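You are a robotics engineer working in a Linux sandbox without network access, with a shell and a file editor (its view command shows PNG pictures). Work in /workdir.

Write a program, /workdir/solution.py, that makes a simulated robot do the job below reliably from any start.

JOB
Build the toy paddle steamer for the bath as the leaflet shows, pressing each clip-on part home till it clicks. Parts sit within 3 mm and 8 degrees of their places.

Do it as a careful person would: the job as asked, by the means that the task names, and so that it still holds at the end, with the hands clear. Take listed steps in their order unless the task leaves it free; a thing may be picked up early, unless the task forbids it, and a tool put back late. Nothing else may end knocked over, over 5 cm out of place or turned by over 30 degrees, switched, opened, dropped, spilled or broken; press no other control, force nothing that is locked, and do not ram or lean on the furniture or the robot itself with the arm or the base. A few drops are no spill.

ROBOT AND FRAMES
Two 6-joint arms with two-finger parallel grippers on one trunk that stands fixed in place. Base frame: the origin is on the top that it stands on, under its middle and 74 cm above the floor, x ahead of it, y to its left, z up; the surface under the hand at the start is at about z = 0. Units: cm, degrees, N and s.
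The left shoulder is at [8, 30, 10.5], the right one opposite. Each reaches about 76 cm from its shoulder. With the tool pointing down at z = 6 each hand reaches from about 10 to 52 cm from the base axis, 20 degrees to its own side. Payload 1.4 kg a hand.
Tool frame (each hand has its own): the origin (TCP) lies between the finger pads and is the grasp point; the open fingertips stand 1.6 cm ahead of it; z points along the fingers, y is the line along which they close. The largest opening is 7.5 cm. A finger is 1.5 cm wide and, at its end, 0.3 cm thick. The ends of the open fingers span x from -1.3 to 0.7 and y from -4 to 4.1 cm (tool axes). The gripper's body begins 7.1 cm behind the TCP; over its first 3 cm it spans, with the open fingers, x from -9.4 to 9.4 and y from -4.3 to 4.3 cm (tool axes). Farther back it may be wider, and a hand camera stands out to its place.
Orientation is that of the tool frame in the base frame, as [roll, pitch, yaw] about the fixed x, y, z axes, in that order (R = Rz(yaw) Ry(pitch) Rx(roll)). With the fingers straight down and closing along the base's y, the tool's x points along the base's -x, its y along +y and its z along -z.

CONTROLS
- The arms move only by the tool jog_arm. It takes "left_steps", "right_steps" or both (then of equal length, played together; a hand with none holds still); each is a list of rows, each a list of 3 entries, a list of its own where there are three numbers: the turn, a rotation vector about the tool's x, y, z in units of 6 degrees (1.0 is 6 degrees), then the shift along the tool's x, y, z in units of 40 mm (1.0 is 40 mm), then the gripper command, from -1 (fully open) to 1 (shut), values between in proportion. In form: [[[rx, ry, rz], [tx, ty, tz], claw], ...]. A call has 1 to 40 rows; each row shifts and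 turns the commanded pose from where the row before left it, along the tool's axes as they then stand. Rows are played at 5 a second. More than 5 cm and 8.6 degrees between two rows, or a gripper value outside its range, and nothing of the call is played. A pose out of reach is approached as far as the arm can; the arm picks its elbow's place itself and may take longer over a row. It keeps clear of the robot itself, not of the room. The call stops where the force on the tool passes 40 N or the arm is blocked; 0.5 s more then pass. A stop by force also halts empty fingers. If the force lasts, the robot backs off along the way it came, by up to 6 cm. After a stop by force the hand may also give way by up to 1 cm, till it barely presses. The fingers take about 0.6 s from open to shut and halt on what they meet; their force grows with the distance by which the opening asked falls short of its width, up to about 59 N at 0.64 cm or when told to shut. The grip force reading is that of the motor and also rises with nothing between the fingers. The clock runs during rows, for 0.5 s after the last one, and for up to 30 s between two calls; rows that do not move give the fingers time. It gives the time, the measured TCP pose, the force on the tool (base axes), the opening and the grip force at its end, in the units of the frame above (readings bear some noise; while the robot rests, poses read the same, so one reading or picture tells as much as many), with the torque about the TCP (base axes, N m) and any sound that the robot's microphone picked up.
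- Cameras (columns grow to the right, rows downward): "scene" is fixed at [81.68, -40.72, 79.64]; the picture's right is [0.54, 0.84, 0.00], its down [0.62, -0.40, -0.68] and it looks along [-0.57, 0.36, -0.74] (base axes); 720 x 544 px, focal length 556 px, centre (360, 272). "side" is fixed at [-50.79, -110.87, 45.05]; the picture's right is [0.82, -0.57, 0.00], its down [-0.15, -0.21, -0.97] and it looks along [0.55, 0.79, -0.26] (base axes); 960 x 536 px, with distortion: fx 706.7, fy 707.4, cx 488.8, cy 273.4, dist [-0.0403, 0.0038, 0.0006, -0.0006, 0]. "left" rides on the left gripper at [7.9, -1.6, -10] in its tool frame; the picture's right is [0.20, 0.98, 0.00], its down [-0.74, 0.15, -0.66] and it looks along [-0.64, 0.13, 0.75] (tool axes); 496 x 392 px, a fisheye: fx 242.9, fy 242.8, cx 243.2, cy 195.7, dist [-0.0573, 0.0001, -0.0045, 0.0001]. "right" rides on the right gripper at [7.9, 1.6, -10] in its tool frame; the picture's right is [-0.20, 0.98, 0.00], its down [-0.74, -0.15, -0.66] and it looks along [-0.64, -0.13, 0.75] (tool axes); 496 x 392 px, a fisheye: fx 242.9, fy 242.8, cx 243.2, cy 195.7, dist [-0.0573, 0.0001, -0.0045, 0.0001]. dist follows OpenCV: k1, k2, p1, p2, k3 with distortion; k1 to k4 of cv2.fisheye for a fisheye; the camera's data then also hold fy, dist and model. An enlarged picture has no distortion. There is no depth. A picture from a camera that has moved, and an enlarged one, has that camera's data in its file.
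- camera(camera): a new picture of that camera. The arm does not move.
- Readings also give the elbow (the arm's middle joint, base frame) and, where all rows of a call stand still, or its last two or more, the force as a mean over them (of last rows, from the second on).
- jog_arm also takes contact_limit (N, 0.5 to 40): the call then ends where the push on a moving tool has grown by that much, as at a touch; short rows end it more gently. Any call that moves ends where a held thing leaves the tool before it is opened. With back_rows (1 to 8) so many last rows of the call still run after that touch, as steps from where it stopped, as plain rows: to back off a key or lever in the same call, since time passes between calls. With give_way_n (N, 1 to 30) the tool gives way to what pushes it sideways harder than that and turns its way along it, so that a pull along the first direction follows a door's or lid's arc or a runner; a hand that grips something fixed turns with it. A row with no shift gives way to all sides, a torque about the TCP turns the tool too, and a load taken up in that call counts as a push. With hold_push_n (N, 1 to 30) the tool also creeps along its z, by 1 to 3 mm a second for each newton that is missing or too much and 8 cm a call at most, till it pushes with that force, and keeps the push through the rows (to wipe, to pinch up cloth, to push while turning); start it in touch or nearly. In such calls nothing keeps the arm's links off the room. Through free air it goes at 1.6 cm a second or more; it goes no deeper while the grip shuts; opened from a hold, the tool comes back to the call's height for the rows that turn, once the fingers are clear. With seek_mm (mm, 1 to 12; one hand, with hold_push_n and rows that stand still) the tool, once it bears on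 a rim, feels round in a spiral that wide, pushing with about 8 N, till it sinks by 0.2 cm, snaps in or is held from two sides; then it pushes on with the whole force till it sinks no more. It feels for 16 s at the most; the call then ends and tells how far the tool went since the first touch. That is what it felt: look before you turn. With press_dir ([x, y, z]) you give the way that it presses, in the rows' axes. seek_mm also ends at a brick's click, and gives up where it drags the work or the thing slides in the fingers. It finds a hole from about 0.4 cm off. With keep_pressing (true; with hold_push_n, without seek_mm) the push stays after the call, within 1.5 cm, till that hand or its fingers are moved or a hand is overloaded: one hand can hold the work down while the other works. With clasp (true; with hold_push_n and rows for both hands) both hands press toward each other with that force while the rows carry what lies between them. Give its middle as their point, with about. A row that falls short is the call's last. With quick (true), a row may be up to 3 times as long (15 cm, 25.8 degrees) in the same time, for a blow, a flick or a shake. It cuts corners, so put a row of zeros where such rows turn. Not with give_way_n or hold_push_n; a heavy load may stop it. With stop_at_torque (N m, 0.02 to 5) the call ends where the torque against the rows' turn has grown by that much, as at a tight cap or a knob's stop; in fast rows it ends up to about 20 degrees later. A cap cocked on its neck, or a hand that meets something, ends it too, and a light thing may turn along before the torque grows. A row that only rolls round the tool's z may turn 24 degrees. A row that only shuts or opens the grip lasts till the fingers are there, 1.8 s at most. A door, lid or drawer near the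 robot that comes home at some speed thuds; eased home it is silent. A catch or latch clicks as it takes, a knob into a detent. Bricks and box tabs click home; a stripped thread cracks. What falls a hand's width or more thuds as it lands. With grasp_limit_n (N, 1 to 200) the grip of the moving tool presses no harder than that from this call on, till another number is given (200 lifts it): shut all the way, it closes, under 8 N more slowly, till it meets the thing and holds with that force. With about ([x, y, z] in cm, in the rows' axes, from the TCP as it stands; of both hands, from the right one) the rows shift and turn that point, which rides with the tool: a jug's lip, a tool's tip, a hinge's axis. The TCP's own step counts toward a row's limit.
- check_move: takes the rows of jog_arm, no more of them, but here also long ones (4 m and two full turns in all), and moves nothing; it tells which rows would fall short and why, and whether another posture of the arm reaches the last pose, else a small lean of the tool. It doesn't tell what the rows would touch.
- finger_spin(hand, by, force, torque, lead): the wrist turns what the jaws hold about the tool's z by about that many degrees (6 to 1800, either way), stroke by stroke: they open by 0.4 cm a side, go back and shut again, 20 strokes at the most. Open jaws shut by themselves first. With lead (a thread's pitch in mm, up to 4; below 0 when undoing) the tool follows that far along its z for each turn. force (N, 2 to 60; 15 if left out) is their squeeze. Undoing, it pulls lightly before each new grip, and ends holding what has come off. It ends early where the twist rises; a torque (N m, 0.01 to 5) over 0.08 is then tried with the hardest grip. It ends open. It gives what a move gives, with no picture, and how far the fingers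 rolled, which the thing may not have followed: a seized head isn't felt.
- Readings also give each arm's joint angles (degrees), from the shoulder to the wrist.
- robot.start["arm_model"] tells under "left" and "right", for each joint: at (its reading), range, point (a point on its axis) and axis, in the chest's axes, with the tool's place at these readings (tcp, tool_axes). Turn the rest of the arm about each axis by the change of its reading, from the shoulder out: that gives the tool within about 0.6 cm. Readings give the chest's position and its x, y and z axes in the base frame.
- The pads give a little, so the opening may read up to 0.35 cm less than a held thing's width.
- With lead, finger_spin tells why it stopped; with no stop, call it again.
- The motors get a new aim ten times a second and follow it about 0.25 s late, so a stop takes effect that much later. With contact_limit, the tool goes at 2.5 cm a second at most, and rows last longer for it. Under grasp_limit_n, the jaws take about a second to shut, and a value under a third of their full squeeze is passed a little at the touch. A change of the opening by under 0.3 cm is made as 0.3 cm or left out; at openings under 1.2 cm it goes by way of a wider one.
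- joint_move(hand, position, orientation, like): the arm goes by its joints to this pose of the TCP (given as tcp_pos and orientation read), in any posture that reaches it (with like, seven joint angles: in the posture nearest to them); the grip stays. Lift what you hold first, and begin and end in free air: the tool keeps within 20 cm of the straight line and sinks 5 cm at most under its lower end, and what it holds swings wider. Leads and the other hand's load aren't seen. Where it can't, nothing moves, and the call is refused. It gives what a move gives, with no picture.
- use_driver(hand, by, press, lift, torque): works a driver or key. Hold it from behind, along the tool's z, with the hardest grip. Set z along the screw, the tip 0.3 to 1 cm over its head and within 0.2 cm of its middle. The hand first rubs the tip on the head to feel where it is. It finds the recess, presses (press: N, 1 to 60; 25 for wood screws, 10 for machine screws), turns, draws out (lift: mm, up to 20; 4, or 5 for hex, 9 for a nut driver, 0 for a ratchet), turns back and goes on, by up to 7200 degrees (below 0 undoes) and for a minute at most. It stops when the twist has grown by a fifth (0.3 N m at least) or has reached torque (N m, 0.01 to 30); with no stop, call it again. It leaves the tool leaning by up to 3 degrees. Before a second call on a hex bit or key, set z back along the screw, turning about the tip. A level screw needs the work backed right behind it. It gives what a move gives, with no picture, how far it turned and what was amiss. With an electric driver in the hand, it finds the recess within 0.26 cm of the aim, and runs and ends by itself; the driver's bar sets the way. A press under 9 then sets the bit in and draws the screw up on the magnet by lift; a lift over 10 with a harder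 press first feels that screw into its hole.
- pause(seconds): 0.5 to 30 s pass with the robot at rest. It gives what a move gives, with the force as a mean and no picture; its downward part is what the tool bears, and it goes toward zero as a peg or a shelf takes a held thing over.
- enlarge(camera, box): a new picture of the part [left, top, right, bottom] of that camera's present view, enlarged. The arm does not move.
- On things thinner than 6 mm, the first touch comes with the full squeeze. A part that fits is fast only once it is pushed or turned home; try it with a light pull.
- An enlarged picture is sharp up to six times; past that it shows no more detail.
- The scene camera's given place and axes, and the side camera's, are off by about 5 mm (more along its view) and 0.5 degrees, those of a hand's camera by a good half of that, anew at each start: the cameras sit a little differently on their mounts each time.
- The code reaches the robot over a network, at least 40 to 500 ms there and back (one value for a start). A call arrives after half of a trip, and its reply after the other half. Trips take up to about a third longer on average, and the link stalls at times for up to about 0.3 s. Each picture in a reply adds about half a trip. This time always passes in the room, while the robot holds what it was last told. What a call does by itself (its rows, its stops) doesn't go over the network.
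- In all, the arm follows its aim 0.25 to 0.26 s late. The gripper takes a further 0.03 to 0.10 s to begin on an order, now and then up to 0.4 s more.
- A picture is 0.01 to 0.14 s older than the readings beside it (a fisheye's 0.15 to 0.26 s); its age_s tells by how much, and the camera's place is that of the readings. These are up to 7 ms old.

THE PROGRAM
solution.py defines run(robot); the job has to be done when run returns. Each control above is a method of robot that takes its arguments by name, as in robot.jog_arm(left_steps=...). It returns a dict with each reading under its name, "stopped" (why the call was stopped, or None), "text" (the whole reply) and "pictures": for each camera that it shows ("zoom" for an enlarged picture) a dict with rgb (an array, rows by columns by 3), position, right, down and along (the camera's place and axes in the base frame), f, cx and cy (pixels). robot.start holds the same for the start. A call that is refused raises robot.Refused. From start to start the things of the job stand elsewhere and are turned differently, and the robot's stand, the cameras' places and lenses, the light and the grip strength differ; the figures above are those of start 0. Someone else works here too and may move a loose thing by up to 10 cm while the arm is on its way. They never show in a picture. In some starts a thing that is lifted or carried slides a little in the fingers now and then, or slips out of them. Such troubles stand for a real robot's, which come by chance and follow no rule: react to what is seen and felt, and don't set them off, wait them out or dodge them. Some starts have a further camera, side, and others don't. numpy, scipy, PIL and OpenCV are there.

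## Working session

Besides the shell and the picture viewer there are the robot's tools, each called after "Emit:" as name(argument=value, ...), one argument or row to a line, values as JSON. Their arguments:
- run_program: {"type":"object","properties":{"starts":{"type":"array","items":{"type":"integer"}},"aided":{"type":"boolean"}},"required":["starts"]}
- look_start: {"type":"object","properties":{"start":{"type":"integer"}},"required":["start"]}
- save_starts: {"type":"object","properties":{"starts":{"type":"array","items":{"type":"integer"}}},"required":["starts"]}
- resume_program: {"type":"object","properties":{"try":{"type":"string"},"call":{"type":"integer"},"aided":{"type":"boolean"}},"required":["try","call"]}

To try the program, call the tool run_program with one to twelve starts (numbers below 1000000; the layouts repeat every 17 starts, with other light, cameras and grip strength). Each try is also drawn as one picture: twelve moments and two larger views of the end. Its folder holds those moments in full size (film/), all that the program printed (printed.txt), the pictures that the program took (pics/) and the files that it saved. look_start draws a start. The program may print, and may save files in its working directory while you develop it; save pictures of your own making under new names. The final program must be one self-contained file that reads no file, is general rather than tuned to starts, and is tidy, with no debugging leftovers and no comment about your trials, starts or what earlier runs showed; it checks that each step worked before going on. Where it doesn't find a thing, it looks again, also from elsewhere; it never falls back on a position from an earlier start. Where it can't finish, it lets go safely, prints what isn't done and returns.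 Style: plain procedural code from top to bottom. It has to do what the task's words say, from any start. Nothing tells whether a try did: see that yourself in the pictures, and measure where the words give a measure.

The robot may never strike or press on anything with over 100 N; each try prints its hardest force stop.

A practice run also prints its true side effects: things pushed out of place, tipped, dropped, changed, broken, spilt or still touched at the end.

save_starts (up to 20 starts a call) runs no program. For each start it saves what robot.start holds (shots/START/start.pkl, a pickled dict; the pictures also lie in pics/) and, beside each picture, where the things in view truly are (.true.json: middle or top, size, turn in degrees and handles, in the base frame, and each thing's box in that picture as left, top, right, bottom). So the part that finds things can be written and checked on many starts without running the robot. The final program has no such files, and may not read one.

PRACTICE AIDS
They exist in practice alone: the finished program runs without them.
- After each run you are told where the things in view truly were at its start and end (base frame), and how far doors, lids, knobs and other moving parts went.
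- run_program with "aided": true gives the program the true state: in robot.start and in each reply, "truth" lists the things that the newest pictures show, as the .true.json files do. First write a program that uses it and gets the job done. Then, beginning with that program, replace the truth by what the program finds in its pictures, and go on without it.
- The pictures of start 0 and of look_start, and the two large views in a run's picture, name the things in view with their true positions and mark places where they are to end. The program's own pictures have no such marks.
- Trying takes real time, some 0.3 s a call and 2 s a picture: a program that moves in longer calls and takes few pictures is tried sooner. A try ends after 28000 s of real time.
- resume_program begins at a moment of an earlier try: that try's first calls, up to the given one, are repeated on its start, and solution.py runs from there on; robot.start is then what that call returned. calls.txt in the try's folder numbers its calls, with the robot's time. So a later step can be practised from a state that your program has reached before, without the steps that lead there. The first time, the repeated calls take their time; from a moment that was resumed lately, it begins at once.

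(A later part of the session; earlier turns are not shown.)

```bash
cd /workdir; cat p/30_fit.py p/35_search.py
```

```text
# ---------------------------------------------------------------- fitting shapes to pictures

OPPONENT = np.array([[0.577, 0.577, 0.577], [1.06, -1.06, 0], [0.61, 0.61, -1.22]], np.float32)


def make_view(picture, camera=None):
    """A pinhole picture, ready for fitting, with its camera's pose."""
    if camera is None:
        camera = given_camera(picture)
    rgb = cv2.GaussianBlur(picture["rgb"].astype(np.float32), (0, 0), 0.7)
    return dict(T=camera, f=picture["f"], c=np.array([picture["cx"], picture["cy"]]) - 0.5, image=rgb @ OPPONENT.T,
                size=np.array(rgb.shape[1::-1]))


def given_camera(picture):
    u, _, vt = np.linalg.svd(np.array([picture["right"], picture["down"], picture["along"]]).T)
    return pose(u @ vt, picture["position"])


def pixels(view, X):
    """Where points in the camera's frame fall in the picture."""
    return view["f"] * X[..., :2] / np.maximum(X[..., 2:], 0.3) + view["c"]


def project(view, points):
    return pixels(view, apply(inv(view["T"]), points))


def rays(view, uv):
    uv = np.asarray(uv, float)
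    return np.concatenate([(uv - view["c"]) / view["f"], np.ones(uv.shape[:-1] + (1,))], -1)


def in_picture(view, uv, margin=2):
    return ((uv > margin) & (uv < view["size"] - 1 - margin)).all(-1)


def cast(view, bodies, uv):
    """The depth, colour and normal of what the bodies (mesh, pose) show at the pixels uv."""
    n = len(uv)
    depth, colour, normal = np.full(n, 1e3), np.full(n, -1), np.zeros((n, 3))
    to_camera, ray = inv(view["T"]), rays(view, uv)
    for shape, T in bodies if n else ():
        M = to_camera @ T
        centre = apply(M, shape["middle"])
        near = np.flatnonzero(norm(np.cross(unit(ray), centre)) < shape["radius"])
        if not len(near) or centre[2] < -shape["radius"]:
            continue
        X, N = apply(M, shape["V"]), shape["N"] @ M[:3, :3].T
        offset = (N * X[shape["F"][:, 0]]).sum(1)
        faces = np.flatnonzero((offset < 0) & (X[shape["F"], 2].max(1) > 0.3))
        corners = X[shape["F"][faces]]
        flat = pixels(view, corners)
        cut = corners[:, :, 2].min(1, keepdims=True) < 0.3
        low = np.where(cut, -1e6, flat.min(1)).astype(np.float32)
        high = np.where(cut, 1e6, flat.max(1)).astype(np.float32)
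        u, v = uv[near].astype(np.float32).T[:, :, None]
        i, j = np.nonzero((u >= low[:, 0]) & (u <= high[:, 0]) & (v >= low[:, 1]) & (v <= high[:, 1]))
        i = near[i]
        hit = (np.einsum("nkc,nc->nk", np.cross(corners, corners[:, [1, 2, 0]])[j], ray[i]) <= 0).all(1)
        i, j = i[hit], faces[j[hit]]
        z = offset[j] / np.minimum((N[j] * ray[i]).sum(1), -1e-12)
        np.minimum.at(depth, i, z)
        first = z <= depth[i]
        colour[i[first]], normal[i[first]] = shape["C"][j[first]], N[j[first]]
    return depth, colour, normal


def edge_points(view, bodies, others, count):
    """About count points on the visible edges of the bodies, which the others may hide."""
    to_camera, ends, names = inv(view["T"]), [], []
    for k, (shape, T) in enumerate(bodies):
        M = to_camera @ T
        facing = (shape["N"] * (shape["V"][shape["F"][:, 0]] - inv(M)[:3, 3])).sum(1) < 0
        a, b = facing[shape["EF"]].T
        chosen = np.flatnonzero((a != b) | (a & shape["sharp"]))
        ends.append(apply(M, shape["V"][shape["E"][chosen]]))
        names.append(np.c_[np.full(len(chosen), k), chosen])
    ends, names = np.vstack(ends), np.vstack(names)
    length = norm(ends[:, 1] - ends[:, 0])
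    step = view["f"] * length / np.maximum(ends[:, :, 2].mean(1), 5.0)
    total = np.r_[0, np.cumsum(step)]
    at = np.arange(1.0, total[-1], 2.0)
    e = np.searchsorted(total, at) - 1
    t = (at - total[e]) / step[e]
    X = ends[e, 0] + t[:, None] * (ends[e, 1] - ends[e, 0])
    seen = np.flatnonzero(in_picture(view, pixels(view, X)) & (X[:, 2] > 2))
    seen = seen[np.unique(np.linspace(0, len(seen) - 1, min(len(seen), int(1.5 * count))).astype(int))]
    e, t, X = e[seen], t[seen], X[seen]
    uv = pixels(view, X)
    along = pixels(view, X + 0.01 * unit(ends[e, 1] - ends[e, 0])) - uv
    across = unit(along)[:, ::-1] * [1, -1]
    sides = cast(view, list(bodies) + list(others), np.vstack([uv - 0.04 * across, uv + 0.04 * across]))
    depth, colour, normal = (s.reshape((2, len(uv)) + s.shape[1:]) for s in sides)
    outline = (np.abs(depth[0] - depth[1]) > 0.1) | (colour[0] != colour[1])
    keep = ((np.abs(depth.min(0) - X[:, 2]) < 0.04) & (outline | ((normal[0] * normal[1]).sum(1) < 0.94))
            & (norm(along) * X[:, 2] > 0.002 * view["f"]))
    return dict(X=apply(view["T"], X[keep]), uv=uv[keep], across=across[keep], colour=colour.T[keep],
                behind=(depth > X[:, 2] + 0.1).T[keep], border=(colour[0] != colour[1])[keep], name=names[e[keep]],
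                t=t[keep])


def sample(image, uv):
    uv = uv.astype(np.float32)
    return cv2.remap(image, uv[..., 0], uv[..., 1], cv2.INTER_LINEAR, borderMode=cv2.BORDER_REPLICATE)


def edge_peaks(view, points, reach):
    """The steps in colour on a line across each edge point: their offsets in pixels and their strengths, 0 to 1."""
    offsets = np.arange(-reach - 2, reach + 3)
    line = points["uv"][:, None] + offsets[:, None] * points["across"][:, None]
    along = 1.5 * points["across"][:, None, ::-1] * [1, -1]
    profile = sum(sample(view["image"], line + k * along) for k in (-1, 0, 1)) / 3
    slope = norm(profile[:, 2:] - profile[:, :-2]) / 2
    a, b, c = slope[:, :-2], slope[:, 1:-1], slope[:, 2:]
    contrast = b / (0.012 * profile[:, 2:-2, 0] + 1.5)
    strength = np.where((b > a) & (b >= c) & in_picture(view, line[:, 2:-2]), contrast ** 2 / (contrast ** 2 + 4), 0)
    strength *= 0.25 + 0.75 * b / (b.max(1, keepdims=True) + 1e-6)
    where = offsets[2:-2] + 0.5 * (a - c) / np.minimum(a - 2 * b + c, -1e-6)
    best = np.argsort(-strength, 1)[:, :4]
    return np.take_along_axis(where, best, 1), np.take_along_axis(strength, best, 1)


def sensitivity(view, points, pivot):
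    """How far each edge point moves across its edge, in pixels, for a turn about the pivot and a shift."""
    X, n = apply(inv(view["T"]), points["X"]), points["across"]
    g = (view["f"] / X[:, 2:] * np.c_[n, -(n * X[:, :2]).sum(1) / X[:, 2]]) @ view["T"][:3, :3].T
    return np.c_[np.cross(points["X"] - pivot, g), g]


def spread(turn, move):
    """The information matrix of a pose known to within these degrees and cm."""
    return np.diag(np.r_[np.radians(np.broadcast_to(turn, 3)), np.broadcast_to(move, 3)] ** -2.0)


def match(J, where, strength, d, sigma):
    """Soft pairing of model edges with steps in the picture: the weight and the aim of each edge point."""
    w = strength * np.exp(-0.5 * ((where - (J @ d)[:, None]) / sigma[:, None]) ** 2)
    total = w.sum(1)
    return total / (total + 0.12), (w * where).sum(1) / (total + 1e-12)


def fit(views, pieces, T, prior, reach, others=(), pivot=None, mean=None, count=300, rounds=3):
    """Fits a body of pieces (mesh, pose in the body) to the views, from T on, searching reach cm round its edges.

    The prior is the information matrix of the pose mean (else T), taken about the body's point pivot.
    """
    pivot = apply(pieces[0][1], pieces[0][0]["middle"]) if pivot is None else pivot
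    mean = T if mean is None else mean
    result = dict(T=T, support=0.0, points=0, information=prior, each=[0.0] * len(views))
    for k in range(rounds):
        centre, rows = apply(T, pivot), []
        for i, view in enumerate(views):
            points = edge_points(view, [(shape, T @ M) for shape, M in pieces], others, count)
            if len(points["uv"]) >= 8:
                scale = view["f"] / np.median(apply(inv(view["T"]), points["X"])[:, 2])
                px = int(np.clip(reach * scale / 2.5 ** k, 3, 40))
                rows.append((sensitivity(view, points, centre), *edge_peaks(view, points, px),
                             np.full(len(points["uv"]), px), np.full(len(points["uv"]), i), points["border"]))
        if not rows:
            break
        J, where, strength, px, index, border = (np.concatenate(column) for column in zip(*rows))
        off, d = difference(T, mean, pivot), np.zeros(6)
        for share in (0.6, 0.45, 0.33, 0.25, 0.18, 0.13, 0.1):
            sigma = np.maximum(share * px, 0.8)
            w, aim = match(J, where, strength, d, sigma)
            JW = J.T * (w / sigma ** 2)
            information = JW @ J + prior
            d = np.linalg.solve(information, JW @ aim - prior @ off)
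        T = nudge(T, d, centre)
        w = match(J, where, strength, d, np.full(len(J), 0.8))[0]
        worth = np.where(border, 1.0, 0.4)
        result = dict(T=T, support=w @ worth / worth.sum(), points=len(w), information=information,
                      each=[(w * worth)[index == i].sum() / (worth[index == i].sum() + 1e-9)
                            for i in range(len(views))])
    return result


def slide(view, bodies, others, reach, count=150):
    """The shift across the line of sight, of reach cm at most, that lays the bodies' edges best on the picture's."""
    points = edge_points(view, bodies, others, count)
    if len(points["uv"]) < 8:
        return np.zeros(3)
    scale = view["f"] / np.median(apply(inv(view["T"]), points["X"])[:, 2])
    k = min(1.0, 12 / (reach * scale))
    gx, gy = edge_field(cv2.resize(view["image"], None, fx=k, fy=k, interpolation=cv2.INTER_AREA))
    grid = np.stack(np.meshgrid(*[np.arange(-12, 13) * reach * scale * k / 12] * 2), -1).reshape(-1, 2)
    uv = ((points["uv"] + 0.5) * k - 0.5)[:, None] + grid
    double = (points["across"] @ [1, 1j]) ** 2
    score = np.maximum(sample(gx, uv) * double.real[:, None] + sample(gy, uv) * double.imag[:, None], 0).mean(0)
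    best = np.argmax(score * (1 - 0.15 * (norm(grid) / (reach * scale * k)) ** 2))
    return view["T"][:3, :2] @ grid[best] / (k * scale)


def edge_field(image):
    """The picture's edges as vectors at twice their normals' angle, up to 1 long."""
    dx, dy = cv2.Sobel(image, -1, 1, 0, scale=0.125), cv2.Sobel(image, -1, 0, 1, scale=0.125)
    xx, yy, xy = (dx * dx).sum(2), (dy * dy).sum(2), (dx * dy).sum(2)
    scale = xx + yy + (0.025 * image[:, :, 0] + 2.5) ** 2
    return (xx - yy) / scale, 2 * xy / scale


# ---------------------------------------------------------------- finding parts in pictures

# hue, its tolerance and the least saturation of each coloured material
HUES = dict(blue=(218, 16, 0.35), green=(132, 24, 0.25), red=(359, 11, 0.4), tan=(39, 11, 0.27), cream=(50, 14, 0.22),
            brown=(20, 10, 0.33), yellow=(48, 9, 0.5), teal=(180, 17, 0.35), orange=(25, 9, 0.55),
            purple=(275, 24, 0.2), wood=(30, 10, 0.27))


def rise(x, middle, width):
    return 0.5 + 0.5 * np.tanh((x - middle) / width)


def likeness(image, colour):
    """How much each pixel looks like the material, 0 to 1."""
    rgb = np.clip(image @ np.linalg.inv(OPPONENT).T, 0, 255).reshape(-1, image.shape[-2], 3)
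    hue, saturation, value = np.moveaxis(cv2.cvtColor(rgb, cv2.COLOR_RGB2HSV).reshape(image.shape), -1, 0)
    saturation = saturation * value / (value + 8)
    if colour in HUES:
        middle, width, least = HUES[colour]
        return rise(-np.abs((hue - middle + 180) % 360 - 180), -width, 0.4 * width) * rise(saturation, least, 0.07)
    if colour in ("black", "glass", "none", "hand"):
        return rise(-value, -75, 25) * rise(-saturation * value, -30, 12)
    return rise(-saturation, -0.3, 0.07) * rise(value, 110 if colour == "white" else 35, 40 if colour == "white" else 15)


def looking(direction):
    """Camera axes with z along the direction."""
    return turn_between([0, 0, 1], unit(direction))


def aimed(view, point, scale, half):
    """The view turned toward a point, at scale pixels per cm there and half pixels to each side."""
    to = point - view["T"][:3, 3]
    T = pose(view["T"][:3, :3] @ looking(to @ view["T"][:3, :3]), view["T"][:3, 3])
    new = dict(T=T, f=scale * norm(to), c=np.array([half, half], float), size=np.array([2 * half + 1] * 2))
    over = int(np.clip(np.ceil(view["f"] / new["f"]), 1, 4))
    fine = (np.arange((2 * half + 1) * over) + 0.5) / over - 0.5
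    uv = pixels(view, rays(new, np.stack(np.meshgrid(fine, fine), -1)) @ (view["T"][:3, :3].T @ T[:3, :3]).T)
    new["image"] = cv2.resize(sample(view["image"], uv), tuple(new["size"]), interpolation=cv2.INTER_AREA)
    return new


def body_points(view, bodies, others, count):
    """A grid of pixels on the bodies, with the colour that each should show."""
    corners = np.vstack([project(view, apply(T, shape["V"])) for shape, T in bodies])
    low, high = np.maximum(corners.min(0), 0), np.minimum(corners.max(0), view["size"] - 1)
    if (high <= low).any():
        return np.zeros((0, 2)), np.zeros(0, int)
    step = np.sqrt(np.prod(high - low) / count)
    uv = np.stack(np.meshgrid(*[np.arange(a + 0.43 * step, b, step) for a, b in zip(low, high)]), -1).reshape(-1, 2)
    depth, colour, _ = cast(view, bodies, uv)
    keep = (colour >= 0) & (depth <= cast(view, others, uv)[0])
    return uv[keep], colour[keep]


def beyond(points, distance):
    """Pixels just outside the outline, with the colour just inside it."""
    outline = points["behind"].any(1) & points["border"]
    side = points["behind"][outline, 1].astype(int)
    uv = points["uv"][outline] + distance * (2 * side[:, None] - 1) * points["across"][outline]
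    return uv, points["colour"][outline][np.arange(len(side)), 1 - side]


TEMPLATE_RADIUS = 18
TEMPLATES = {}


def templates(kind):
    """The part's edges and colours as seen from all round: (axes, pixels, edge angles, colours, weights) each."""
    if kind not in TEMPLATES:
        shape, TEMPLATES[kind] = SHAPES[kind], []
        k = np.arange(160) + 0.5
        z, a = 1 - k / 80, k * 2.39996
        directions = np.c_[np.sqrt(1 - z * z) * np.cos(a), np.sqrt(1 - z * z) * np.sin(a), z]
        if kind in ROUND:
            directions = np.array([ry(a)[:, 2] for a in range(5, 180, 10)])
        elif kind == "shaft":
            directions = np.array([rx(a)[:, 2] for a in range(-85, 5, 10)])
        for direction in directions:
            axes, far = looking(direction), 40.0
            view = dict(T=pose(axes, shape["middle"] - far * direction), f=4 * TEMPLATE_RADIUS * far / shape["radius"],
                        c=np.array([200.0, 200.0]), size=np.array([401, 401]))
            edges = edge_points(view, [(shape, HERE)], (), 120)
            groups = [(edges["uv"], np.angle(edges["across"] @ [1, 1j]), np.where(edges["border"], 1, 0.4), 48, 0.6)]
            for (uv, colour), count, weight in ((body_points(view, [(shape, HERE)], (), 120), 24, 0.3),
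                                                (beyond(edges, 10), 16, -0.15)):
                groups.append((uv, colour, np.ones(len(uv)), count, weight))
            chosen = []
            for uv, what, worth, count, weight in groups:
                pick = np.linspace(0, len(uv) - 1, count).astype(int)
                chosen.append(((uv[pick] - 200) / 4 @ [1, 1j], what[pick], weight * worth[pick] / worth[pick].sum()))
            at, what, weight = zip(*chosen)
            TEMPLATES[kind].append((axes, np.concatenate(at), what[0], np.concatenate(what[1:]), np.concatenate(weight)))
    return TEMPLATES[kind]


def guesses(view, kind, point, radius, allowed, number):
    """The poses within radius of the point that match the picture best, coarsely."""
    shape = SHAPES[kind]
    scale = TEMPLATE_RADIUS / shape["radius"]
    reach = int(np.ceil(radius * scale / 2)) * 2
    half = reach + TEMPLATE_RADIUS + 6
    small = aimed(view, point, scale, half)
    gx, gy = edge_field(small["image"])
    maps = [cv2.GaussianBlur(cv2.dilate(np.maximum(gx * np.cos(a) + gy * np.sin(a), 0), np.ones((2, 2))), (0, 0), 0.8)
            for a in np.arange(12) * np.pi / 6]
    colours = np.unique(shape["C"])
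    maps = np.array(maps + [likeness(small["image"], COLOURS[c]) for c in colours], np.float32)
    side = 2 * half + 1
    grid = np.stack(np.meshgrid(*[np.arange(-reach, reach + 1, 2)] * 2), -1).reshape(-1, 2)
    grid = grid[norm(grid) <= reach + 1]
    offsets, found = (grid[:, 1] + half) * side + grid[:, 0] + half, []
    spins = np.arange(0, 360, 12)
    turns = np.array([small["T"][:3, :3] @ rz(a) for a in spins])
    for axes, at, angles, colour, weight in templates(kind):
        R = turns @ axes.T
        use = np.flatnonzero(allowed(R))
        if len(use):
            a = np.radians(spins[use])[:, None]
            xy = at * np.exp(1j * a)
            channel = np.c_[np.round((angles + a) * 12 / np.pi).astype(int) % 12,
                            np.tile(12 + np.searchsorted(colours, colour), (len(use), 1))]
            index = (channel * side + np.round(xy.imag).astype(int)) * side + np.round(xy.real).astype(int)
            score = weight.astype(np.float32) @ maps.ravel()[index[:, :, None] + offsets]
            found += zip(score.max(1), R[use], grid[score.argmax(1)])
    chosen = []
    for score, R, uv in sorted(found, key=lambda f: -f[0])[:40 * number]:
        middle = apply(small["T"], rays(small, uv + half) * norm(point - small["T"][:3, 3]))
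        T = pose(R, middle - R @ shape["middle"])
        if len(chosen) < number and not any(alike(kind, T, other, 0.3 * shape["radius"], 22) for other in chosen):
            chosen.append(T)
    return chosen


def symmetries(kind):
    """The turns about a part's middle that leave its look as it is; round parts may also spin freely."""
    half_turns = [rz(0), rz(180)]
    if kind == "ballast":
        return [rz(a) @ rx(b) for a in range(0, 360, 90) for b in (0, 180)]
    if kind == "shaft":
        return [R @ ry(a) for R in half_turns for a in range(0, 360, 30)]
    if kind in ("ring", "barrel"):
        return [rx(0), rx(180)]
    return half_turns if kind in ("motor", "knob", "guard", "wheelhouse") else half_turns[:1]


SYMMETRIES = {kind: np.array(symmetries(kind), float) for kind in SHAPES}


def nearest_twin(kind, T, other):
    """Of the poses that look like T, the one that is turned most like the other."""
    options = T[:3, :3] @ SYMMETRIES[kind]
    if kind in ROUND:
        R = options[np.argmax(options[:, :, 2] @ other[:3, 2])]
        R = turn_between(other[:3, 2], R[:, 2]) @ other[:3, :3]
    else:
        R = options[np.argmax((options * other[:3, :3]).sum((1, 2)))]
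    return pose(R, apply(T, SHAPES[kind]["middle"]) - R @ SHAPES[kind]["middle"])


def alike(kind, A, B, move, turn):
    middle = SHAPES[kind]["middle"]
    return (norm(apply(A, middle) - apply(B, middle)) < move
            and angle(nearest_twin(kind, A, B)[:3, :3] @ B[:3, :3].T) < turn)


def colour_match(view, shape, T, others):
    """The share of the part's pixels that have its colour, less a little for that colour just outside it."""
    def share(uv, colour):
        inside = in_picture(view, uv, 0)
        if inside.sum() < 4:
            return 0.0
        seen, colour = sample(view["image"], uv[inside][None]), colour[inside]
        return sum(likeness(seen[:, colour == c], COLOURS[c]).sum() for c in np.unique(colour)) / len(colour)

    distance = 0.2 * view["f"] / norm(apply(T, shape["middle"]) - view["T"][:3, 3])
    outside = beyond(edge_points(view, [(shape, T)], others, 60), distance)
    return share(*body_points(view, [(shape, T)], others, 150)), share(*outside)


def search(view, kind, point, radius, allowed, others=(), depth=1.0, number=8):
    """The best fit of a part within radius of the point, whose distance from the camera is known to within depth."""
    shape, found = SHAPES[kind], []
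    sight = looking(point - view["T"][:3, 3])
    prior = spread(25, 1)
    prior[3:, 3:] = sight @ np.diag(np.array([1.0, 1.0, depth]) ** -2.0) @ sight.T
    for T in guesses(view, kind, point, radius, allowed, number):
        result = fit([view], [(shape, HERE)], T, prior, 0.25 * shape["radius"], others, count=100, rounds=2)
        found.append((result["support"], result["T"], T))
    best = []
    for _, T, mean in sorted(found, key=lambda f: -f[0])[:(number + 1) // 2]:
        result = fit([view], [(shape, HERE)], T, prior, 0.12 * shape["radius"], others, mean=mean, count=200)
        inside, outside = colour_match(view, shape, result["T"], others)
        plain = kind in ("ballast", "cabin", "mast")
        result["colour"] = inside
        result["score"] = result["support"] * (0.4 + 0.6 * inside) * (1 if plain else 1 - 0.4 * outside)
        best.append(result)
    return max(best, key=lambda r: r["score"], default=dict(score=0.0, support=0.0, points=0, T=None))
```

```bash
cd /workdir; cat dev.py shapefit.py t1.py t2.py src/util.py src/kin.py solution.py
```

```text
# dev loader: from dev import *
import sys,glob,pickle,json,time,re,os
sys.path.insert(0,'/workdir/src')
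def P(x): return x
for _f in sorted(glob.glob('/workdir/p/[0-8]*.py')): exec(compile(open(_f).read(),_f,'exec'))
from util import load,mosaic,crop,sheet,ortho,proj,back
np.set_printoptions(precision=2,suppress=True,linewidth=170)
def draw(view,bodies,others=(),rgb=None,k=1,count=1500):
    im=np.clip(view['image']@np.linalg.inv(OPPONENT).T,0,255).astype(np.uint8) if rgb is None else rgb.copy()
    im=cv2.resize(im,None,fx=k,fy=k,interpolation=cv2.INTER_CUBIC)
    p=edge_points(view,bodies,others,count)
    if len(p['uv']):
        w,s=edge_peaks(view,p,3);g=(s*np.exp(-.5*(w/.8)**2)).sum(1)>.1
        for uv,ok in zip((p['uv']+.5)*k,g): cv2.rectangle(im,(int(uv[0]),int(uv[1])),(int(uv[0])+(k>1),int(uv[1])+(k>1)),(0,255,0) if ok else (255,0,255),-1)
    return im
def label(im,t):
    im=np.ascontiguousarray(im);cv2.putText(im,t,(3,14),0,.45,(0,0,0),3);cv2.putText(im,t,(3,14),0,.45,(255,255,0),1);return im
def logs(ss=(0,1,4,7,10,12)): return {s:pickle.load(open(f'/workdir/runs/007_start{s}/log.pkl','rb')) for s in ss}
from dev import *
import dev
SRC='/workdir/p/20_shapes.py';I=np.eye(4)
PAT=r'P\((-?[\d.]+)\)'
def span(src,fn):
    a=src.index('def '+fn+'(');b=src.index('\n\n\n',a);return a,b
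def shapefit(fns,obs,call=None,fixed=(),iters=8,reach=(.3,.2,.15,.1,.07,.05,.05,.05),write=True,psig=.15,count=500,src_file=SRC,minsup=.45,quiet=False):
    """obs: list of dict(views,T,others,prior)"""
    src=open(src_file).read();texts=[src[slice(*span(src,f))] for f in fns];vals=[];ctx=[]
    def sub(m): vals.append(float(m.group(1)));return f'PV[{len(vals)-1}]'
    code=re.sub(PAT,sub,'\n\n'.join(texts));p0=np.array(vals);p=p0.copy();ns=dict(vars(dev));exec(code,ns)
    def solids(p): ns['PV']=[float(x) for x in p];return eval(call or fns[-1]+'()',ns)
    Wp=np.full(len(p),psig**-2.)
    for i in fixed: Wp[i]=1e10
    for it in range(iters):
        m=mesh(solids(p));dV=np.stack([(np.vstack([s[0] for s in solids(p+1e-4*e)])-m['V'])/1e-4 for e in np.eye(len(p))],-1)
        data=[]
        for o in obs:
            r=fit(o['views'],[(m,I)],o['T'],o.get('prior',spread(10,2)),reach[min(it,len(reach)-1)],o.get('others',()),mean=o.get('mean'),rounds=2,count=count);o['T']=r['T'];o['sup']=r['support']
            if r['support']<minsup: continue
            rows=[];c=apply(o['T'],m['middle'])
            for v in o['views']:
                pt=edge_points(v,[(m,o['T'])],o.get('others',()),count)
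                if len(pt['uv'])<8: continue
                px=int(np.clip(reach[min(it,len(reach)-1)]*v['f']/norm(c-v['T'][:3,3]),3,30));J=sensitivity(v,pt,c);e=m['E'][pt['name'][:,1]];t=pt['t'][:,None,None]
                Jp=np.einsum('nc,nck->nk',J[:,3:]@o['T'][:3,:3],dV[e[:,0]]*(1-t)+dV[e[:,1]]*t)
                rows.append((np.c_[J,Jp],*edge_peaks(v,pt,px),np.full(len(J),px)))
            if rows: data.append([np.concatenate(x) for x in zip(*rows)]+[np.zeros(6),o.get('prior',spread(10,2)),difference(o['T'],o.get('mean',o['T']),m['middle'])])
        dp=np.zeros(len(p))
        for share in(.6,.45,.33,.25,.2):
            H=np.diag(Wp);g=-Wp*(p-p0);keep=[]
            for J,wh,st,px,d,pr,off in data:
                sg=np.maximum(share*px,.7);w,aim=match(J,wh,st,np.r_[d,dp],sg);JW=J.T*(w/sg**2);A=JW@J;b=JW@aim;Ai=np.linalg.inv(A[:6,:6]+pr);b[:6]-=pr@off
                H=H+A[6:,6:]-A[6:,:6]@Ai@A[:6,6:];g=g+b[6:]-A[6:,:6]@Ai@b[:6];keep.append((Ai,b[:6],A[:6,6:]))
            dp=np.linalg.solve(H,g)
            for dd,(Ai,b,B) in zip(data,keep): dd[4]=Ai@(b-B@dp)
        p=p+dp
    sd=np.sqrt(np.diag(np.linalg.inv(H)))
    print(fns[-1],'n',len(data),'/',len(obs),'support',np.percentile([o['sup'] for o in obs],[10,50,90]))
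    if not quiet: print('  '+' '.join(f'[{i}]{a:g}>{b:.3f}'+('?' if s>.02 else '') for i,(a,b,s) in enumerate(zip(p0,p,sd))))
    if write:
        it=iter(p)
        for f in fns:
            a,b=span(src,f);src=src[:a]+re.sub(PAT,lambda m:f'P({round(next(it),3):g})',src[a:b])+src[b:]
        open(src_file,'w').write(src)
    return mesh(solids(p))
HY={0:-7.5,1:-7.5,2:-17.5,3:-2.5,4:-7.5,5:2.5,7:-2.5,10:-17.5,12:2.5}
def boat(s): return pose(rz(-90),(42.4,HY[s],.9))
def robust(v,m,T0,far=2.5,others=(),prior=spread(4,1.5)):
    best=None
    for rs in(1.0,.5,1.6):
        T=T0.copy();T[:3,3]+=slide(v,[(m,T)],others,far);r=fit([v],[(m,I)],T,prior,rs,others,rounds=3);r=fit([v],[(m,I)],r['T'],prior,rs*.7,others,rounds=3)
        if best is None or r['support']>best['support']: best=r
    return best
def scene_view(s,X,size,out=700):
    return make_view(dict((c:=crop(mosaic(f'/workdir/runs/005_start{s}'),X,size,out)),cx=c['cx'],cy=c['cy']))
from shapefit import *
L=logs();hull=mesh(hull_shape());obs=[]
for s in L:
    for e in [e for e in L[s] if e['tag']=='hull'][::2]:
        v=make_view(e['pic']);r=robust(v,hull,boat(s));obs.append(dict(views=[v],T=r['T']))
for s in(2,3,4,7):
    v=scene_view(s,(42.4,HY[s],3),28,1100);r=robust(v,hull,boat(s));obs+=[dict(views=[v],T=r['T'].copy()) for k in range(4)]
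m=shapefit(['socket','hull_shape'],obs,minsup=.6)
m=shapefit(['socket','hull_shape'],obs,minsup=.7)
for o in obs[-16::4]: print(o['T'][:3,3],np.degrees(rotvec(o['T'][:3,:3]@rz(90))),o['sup'])
sheet([draw(o['views'][0],[(m,o['T'])],count=3000)[250:850] for o in(obs[-1],obs[-5])],1,'v/a.jpg')
from shapefit import *
NAME={'ballast weight':'ballast','clockwork motor':'motor','paddle shaft':'shaft','boat deck':'deck','life ring':'ring','cargo barrel':'barrel','lookout basket':'basket','winding knob':'knob','boat cabin':'cabin','paddle guard':'guard','boat funnel':'funnel','wheelhouse':'wheelhouse','wheelhouse roof':'roof','boat mast':'mast','mast':'mast','flag':'flag','lantern':'lantern'}
def tilt_ok(t): return lambda R:np.abs(np.degrees(np.arccos(np.clip(R[:,2,2],-1,1)))-t)<20
if __name__=='__main__':
  L=logs();out={}
  for s in L:
    truth=L[s][0]['truth']
    for e in L[s]:
        if e['tag'] not in NAME: continue
        k=NAME[e['tag']];tr=[o for o in truth if np.allclose(o['centre'],e['X'])]
        v=make_view(e['pic']);t=time.time()
        al=tilt_ok(tr[0]['tilt']) if tr else tilt_ok(0 if k=='mast' else 90)
        if k=='shaft': al=lambda R:np.abs(R[:,2,1])<.3
        X=e['X']
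        if k=='lantern':
            m=cv2.blur(likeness(v['image'],'black'),(25,25))*cv2.blur(likeness(v['image'],'cream'),(41,41));m[380:]=0;u=np.unravel_index(m.argmax(),m.shape)[::-1];X=back(e['pic'],u,1.5)
        r=search(v,k,X,2.5,al,depth=1.5)
        out.setdefault(k,[]).append(dict(views=[v],T=r['T'],score=r['score'],s=s,dt=time.time()-t,r=e['r'],hand=e['hand'],truth=tr))
  for k,o in out.items(): print(k,len(o),'t %.2f'%np.median([x['dt'] for x in o]),np.sort([x['score'] for x in o]))
  for o in out.values():
      for x in o: x['views'][0]['image']=x['views'][0]['image'].astype(np.float16)
  pickle.dump(out,open('v/handobs.pkl','wb'))
  ims=[]
  for k,o in out.items():
    for x in sorted(o,key=lambda x:-x['score'])[:1]:
        v=x['views'][0];v['image']=v['image'].astype(np.float32);m=SHAPES[k];a=aimed(v,apply(x['T'],m['middle']),220/m['radius'],235);ims.append(label(draw(a,[(m,x['T'])],count=500),k))
  sheet(ims,4,'v/a.jpg')
import cv2,json,glob,numpy as np,os
def load(f):
    j=json.load(open(f[:-4]+'.json'))
    for k in('position','right','down','along'): j[k]=np.array(j[k])
    j['rgb']=cv2.imread(f)[:,:,::-1].copy();j['file']=f
    return j
def proj(p,X):
    d=np.array(X,float)-p['position']; return np.stack([p['cx']+p['f']*(d@p['right'])/(d@p['along']),p['cy']+p['f']*(d@p['down'])/(d@p['along'])],-1)
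def back(p,uv,z):
    d=p['along']+p['right']*(uv[0]-p['cx'])/p['f']+p['down']*(uv[1]-p['cy'])/p['f'];return p['position']+d*(z-p['position'][2])/d[2]
_m={}
def mosaic(run):
    if run in _m: return _m[run]
    ps=[load(f) for f in sorted(glob.glob(run+'/pics/*zoom.png'))]
    sc=load(sorted(glob.glob(run+'/pics/*scene.png'))[-1])
    big=cv2.resize(sc['rgb'],None,fx=6,fy=6,interpolation=cv2.INTER_CUBIC)
    P=dict(sc,rgb=big,f=sc['f']*6,cx=sc['cx']*6,cy=sc['cy']*6)
    for p in ps:
        if abs(p['f']/P['f']-1)>.01 or np.abs(p['position']-P['position']).max()>.1: continue
        u,v=int(round(P['cx']-p['cx'])),int(round(P['cy']-p['cy']));h,w=p['rgb'].shape[:2]
        u0,v0=max(u,0),max(v,0);u1,v1=min(u+w,big.shape[1]),min(v+h,big.shape[0])
        big[v0:v1,u0:u1]=p['rgb'][v0-v:v1-v,u0-u:u1-u]
    _m[run]=P;return P
def crop(p,X,size,out=360,asp=1.0):
    c=proj(p,X);s=size*p['f']/((np.array(X)-p['position'])@p['along']);k=out/s
    M=np.array([[k,0,out/2-k*c[0]],[0,k,out*asp/2-k*c[1]]])
    return dict(p,rgb=cv2.warpAffine(p['rgb'],M,(out,int(out*asp)),flags=cv2.INTER_CUBIC),f=p['f']*k,cx=k*p['cx']+M[0,2],cy=k*p['cy']+M[1,2])
def sheet(ims,cols,f):
    h=max(i.shape[0] for i in ims);w=max(i.shape[1] for i in ims);rows=-(-len(ims)//cols)
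    W=np.zeros((rows*h,cols*w,3),np.uint8)
    for k,i in enumerate(ims): W[k//cols*h:k//cols*h+i.shape[0],k%cols*w:k%cols*w+i.shape[1]]=i
    cv2.imwrite(f,W[:,:,::-1])
def ortho(P,O,U,V,ur,vr,k,grid=1,lab=2):
    u=np.arange(ur[0],ur[1],1/k);v=np.arange(vr[1],vr[0],-1/k);X=np.array(O)+u[None,:,None]*np.array(U)+v[:,None,None]*np.array(V)
    m=proj(P,X).astype(np.float32)-.5;im=cv2.remap(P['rgb'],m[...,0],m[...,1],cv2.INTER_CUBIC);g=im.copy()
    for a in np.arange(np.ceil(ur[0]/grid)*grid,ur[1],grid):
        x=int(round((a-ur[0])*k));cv2.line(g,(x,0),(x,9999),(0,0,0) if a%lab else (255,0,0),1)
        if a%lab==0: cv2.putText(im,f'{a:g}',(x+2,12),0,.45,(255,0,0),1);cv2.putText(g,f'{a:g}',(x+2,12),0,.45,(255,0,0),1)
    for a in np.arange(np.ceil(vr[0]/grid)*grid,vr[1],grid):
        y=int(round((vr[1]-a)*k));cv2.line(g,(0,y),(9999,y),(0,0,0) if a%lab else (255,0,0),1)
        if a%lab==0: cv2.putText(im,f'{a:g}',(2,y-2),0,.45,(255,0,0),1);cv2.putText(g,f'{a:g}',(2,y-2),0,.45,(255,0,0),1)
    return cv2.addWeighted(im,.65,g,.35,0)
import numpy as np
from scipy.spatial.transform import Rotation as Rot
SIDE={'left':1.0,'right':-1.0}
def rx(a):
    c,s=np.cos(np.radians(a)),np.sin(np.radians(a)); return np.array([[1,0,0],[0,c,-s],[0,s,c]])
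def ry(a):
    c,s=np.cos(np.radians(a)),np.sin(np.radians(a)); return np.array([[c,0,s],[0,1,0],[-s,0,c]])
def rz(a):
    c,s=np.cos(np.radians(a)),np.sin(np.radians(a)); return np.array([[c,-s,0],[s,c,0],[0,0,1]])
def pose(R=np.eye(3),p=(0,0,0)):
    T=np.eye(4);T[:3,:3]=R;T[:3,3]=p;return T
def inv(T):
    return pose(T[:3,:3].T,-T[:3,:3].T@T[:3,3])
def fk(hand,q):
    # q: yaw, shoulder, elbow, wrist pitch, wrist yaw, roll (all right-handed, zero: upper arm up, forearm ahead)
    R=rz(q[0]);p=np.array([6,30*SIDE[hand],10.5])+R@[2,0,0]
    R=R@ry(q[1]);p=p+R@[0,0,26.4]
    R=R@ry(q[2]);p=p+R@[24.5,0,6.0]
    R=R@ry(q[3]);p=p+R@[7.4,0,0]
    R=R@rz(q[4])@rx(q[5])@ry(90)
    return pose(R,p+R@[4.4,0,16.63])
def joints_of(r,hand):
    a=r[hand+'_joint angles'];s=SIDE[hand]
    return np.array([-s*a[0],a[1],a[3]-90,a[4],s*(a[5]-90),-s*a[6]])
def ik(hand,T):
    R=T[:3,:3];W=T[:3,3]-R@[4.4,0,16.63]-[6,30*SIDE[hand],10.5]
    q0=np.degrees(np.arctan2(W[1],W[0]));M=rz(-q0)@R@ry(-90)
    q4=np.degrees(np.arcsin(np.clip(M[1,0],-1,1)));pt=np.arctan2(-M[2,0],M[0,0]);q5=np.degrees(np.arctan2(-M[1,2],M[1,1]))
    u=np.hypot(W[0],W[1])-2-7.4*np.cos(pt);v=W[2]+7.4*np.sin(pt);L1,L2=26.4,np.hypot(24.5,6);d=np.hypot(u,v)
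    c=(L1*L1+d*d-L2*L2)/(2*L1*d)
    if abs(c)>1: return None
    q1=np.arctan2(u,v)-np.arccos(c)
    f=np.arctan2(-(v-L1*np.cos(q1)),u-L1*np.sin(q1))+np.arctan2(6,24.5)
    return np.array([q0,np.degrees(q1),np.degrees(f-q1),np.degrees(pt-f),q4,q5])
def tcp(r,hand):
    return pose(Rot.from_euler('xyz',r[hand+'_orientation'],degrees=True).as_matrix(),r[hand+'_tcp_pos'])
def rows_for(T0,Ts,claw):
    rows=[]
    for T in Ts:
        D=inv(T0)@T
        rows.append([(np.degrees(Rot.from_matrix(D[:3,:3]).as_rotvec())/6).tolist(),(D[:3,3]/4).tolist(),claw]);T0=T
    return rows
def line(T0,T1,step=3.0,turn=7.0):
    rv=Rot.from_matrix(T0[:3,:3].T@T1[:3,:3]).as_rotvec();d=T1[:3,3]-T0[:3,3]
    n=max(1,int(np.ceil(max(np.linalg.norm(d)/step,np.degrees(np.linalg.norm(rv))/turn))))
    return [pose(T0[:3,:3]@Rot.from_rotvec(rv*k/n).as_matrix(),T0[:3,3]+d*k/n) for k in range(1,n+1)]
QLO=np.array([-140,-85,-85,-85,-85,-115.]);QHI=np.array([140,115,82,85,85,115.])
def ok(q): return q is not None and (q>QLO).all() and (q<QHI).all()
CAM={h:pose(np.array([[.2*s,.98,0],[-.74,.15*s,-.66],[-.64,.13*s,.75]]).T,(7.9,-1.6*s,-10)) for h,s in SIDE.items()}
def toolR(az,tilt,roll):
    return rz(az)@ry(90-tilt)@rx(roll)@ry(90)
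import numpy as np, time, os, sys, json, pickle
sys.path.insert(0,'/workdir/src')
from kin import *
from util import proj,back
import cv2
np.set_printoptions(precision=2,suppress=True)
LOG=[]
def jm(robot,h,T):
    return robot.joint_move(hand=h,position=T[:3,3].tolist(),orientation=Rot.from_matrix(T[:3,:3]).as_euler('xyz',degrees=True).tolist())
def hz(robot,h,r,X,half,tag):
    C=tcp(r,h)@CAM[h];d=(inv(C)@np.r_[X,1])[:3];th=np.arccos(d[2]/np.linalg.norm(d));u=d[:2]/np.linalg.norm(d[:2])*th*(1-.0573*th*th)*242.9+[243.2,195.7]
    b=[int(max(u[0]-half,0)),int(max(u[1]-half,0)),int(min(u[0]+half,496)),int(min(u[1]+half,392))]
    z=robot.enlarge(camera=h,box=b);LOG.append(dict(tag=tag,hand=h,X=X,r={k:v for k,v in r.items() if k!='pictures'},pic=z['pictures']['zoom']))
def view(h,X,roll,zmin=12.5,extra=0,dirx=-.3):
    for tilt in range(0,50,3):
        az=np.degrees(np.arctan2(X[1]-30*SIDE[h],X[0]-6));R=toolR(az,tilt+extra,roll)
        v=R@[dirx,0,1];T=pose(R,(0,0,0));c=(T@CAM[h])[:3,3]
        k=(zmin+c[2]-X[2])/-v[2];T[:3,3]=np.array(X)-k*v-c
        pts=(T@np.array([[0,0,1.6,1],[-9.4,4,-7,1],[-9.4,-4,-7,1],[9.4,0,-10,1],[0,4,1.6,1],[0,-4,1.6,1],[-10,0,-17,1]]).T).T
        if ok(ik(h,T)) and (pts[:,0]<49+.6*pts[:,2]).all() and pts[:,2].min()>10.3 and np.hypot(T[0,3]-6,T[1,3]-30*SIDE[h])>15 and T[0,3]>14: return T
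def find(p,lo,hi,z):
    hsv=cv2.cvtColor(p['rgb'],cv2.COLOR_RGB2HSV);m=cv2.inRange(hsv,lo,hi);n,l,st,c=cv2.connectedComponentsWithStats(m)
    o=[(st[i,4],back(p,c[i],z)) for i in range(1,n)];o=[x for x in o if 15<x[1][0]<56 and -30<x[1][1]<45]
    return max(o,key=lambda x:x[0])[1] if o else None
def run(robot):
    r=robot.start;truth=r['truth'];rng=np.random.default_rng(int(r['left_tcp_pos'][2]*100))
    park={h:fk(h,[SIDE[h]*60,-10,0,70,0,0]) for h in SIDE}
    for h in SIDE: jm(robot,h,park[h])
    p=robot.camera(camera='scene')['pictures']['scene'];LOG.append(dict(tag='scene',pic=p,truth=truth))
    hull=find(p,(105,130,50),(118,255,255),3.5);flag=find(p,(125,80,50),(145,255,255),1.5);hull[0]=43.4;print(hull,flag)
    hull[1]=round((hull[1]-1+7.5)/5)*5-7.5
    todo=[(o['name'],np.array(o['centre'])) for o in truth]+[('mast',np.array([32,hull[1]-32.5,5.5]))]+([('flag',flag)] if flag is not None else [])+[('lantern',np.array([47,hull[1]+35,1.5]))]
    for h in SIDE:
        for g in(-1,0,1,-1):
            r=robot.jog_arm(**{h+'_steps':[[[0,0,0],[0,0,0],g]]*4});hz(robot,h,r,(tcp(r,h)@[0,0,0,1])[:3],100,'fingers')
        for roll in(-60,50):
          for n,X in sorted(todo,key=lambda t:t[1][1]):
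            if (X[1]>hull[1]+8)!=(h=='left'): continue
            for ro in(roll,roll/2,0):
                T=view(h,X,ro)
                if T is not None: break
            if T is None: print('no view',n);continue
            try: r=jm(robot,h,T)
            except robot.Refused: print('ref',n);continue
            r=robot.pause(seconds=.5)
            hz(robot,h,r,X,{'boat deck':130,'paddle shaft':80,'boat cabin':65,'paddle guard':60,'mast':70,'lantern':110}.get(n,42),n)
        for k in range(22):
            X=hull+[0,rng.uniform(-5,5),0];T=view(h,X,rng.uniform(-100,100),rng.uniform(12.5,18),rng.uniform(0,20),rng.uniform(-.5,0))
            if T is None: continue
            try: r=jm(robot,h,T)
            except robot.Refused: print('ref',n);continue
            r=robot.pause(seconds=.5);hz(robot,h,r,hull,125,'hull')
        jm(robot,h,park[h])
    pickle.dump(LOG,open('log.pkl','wb'))
```

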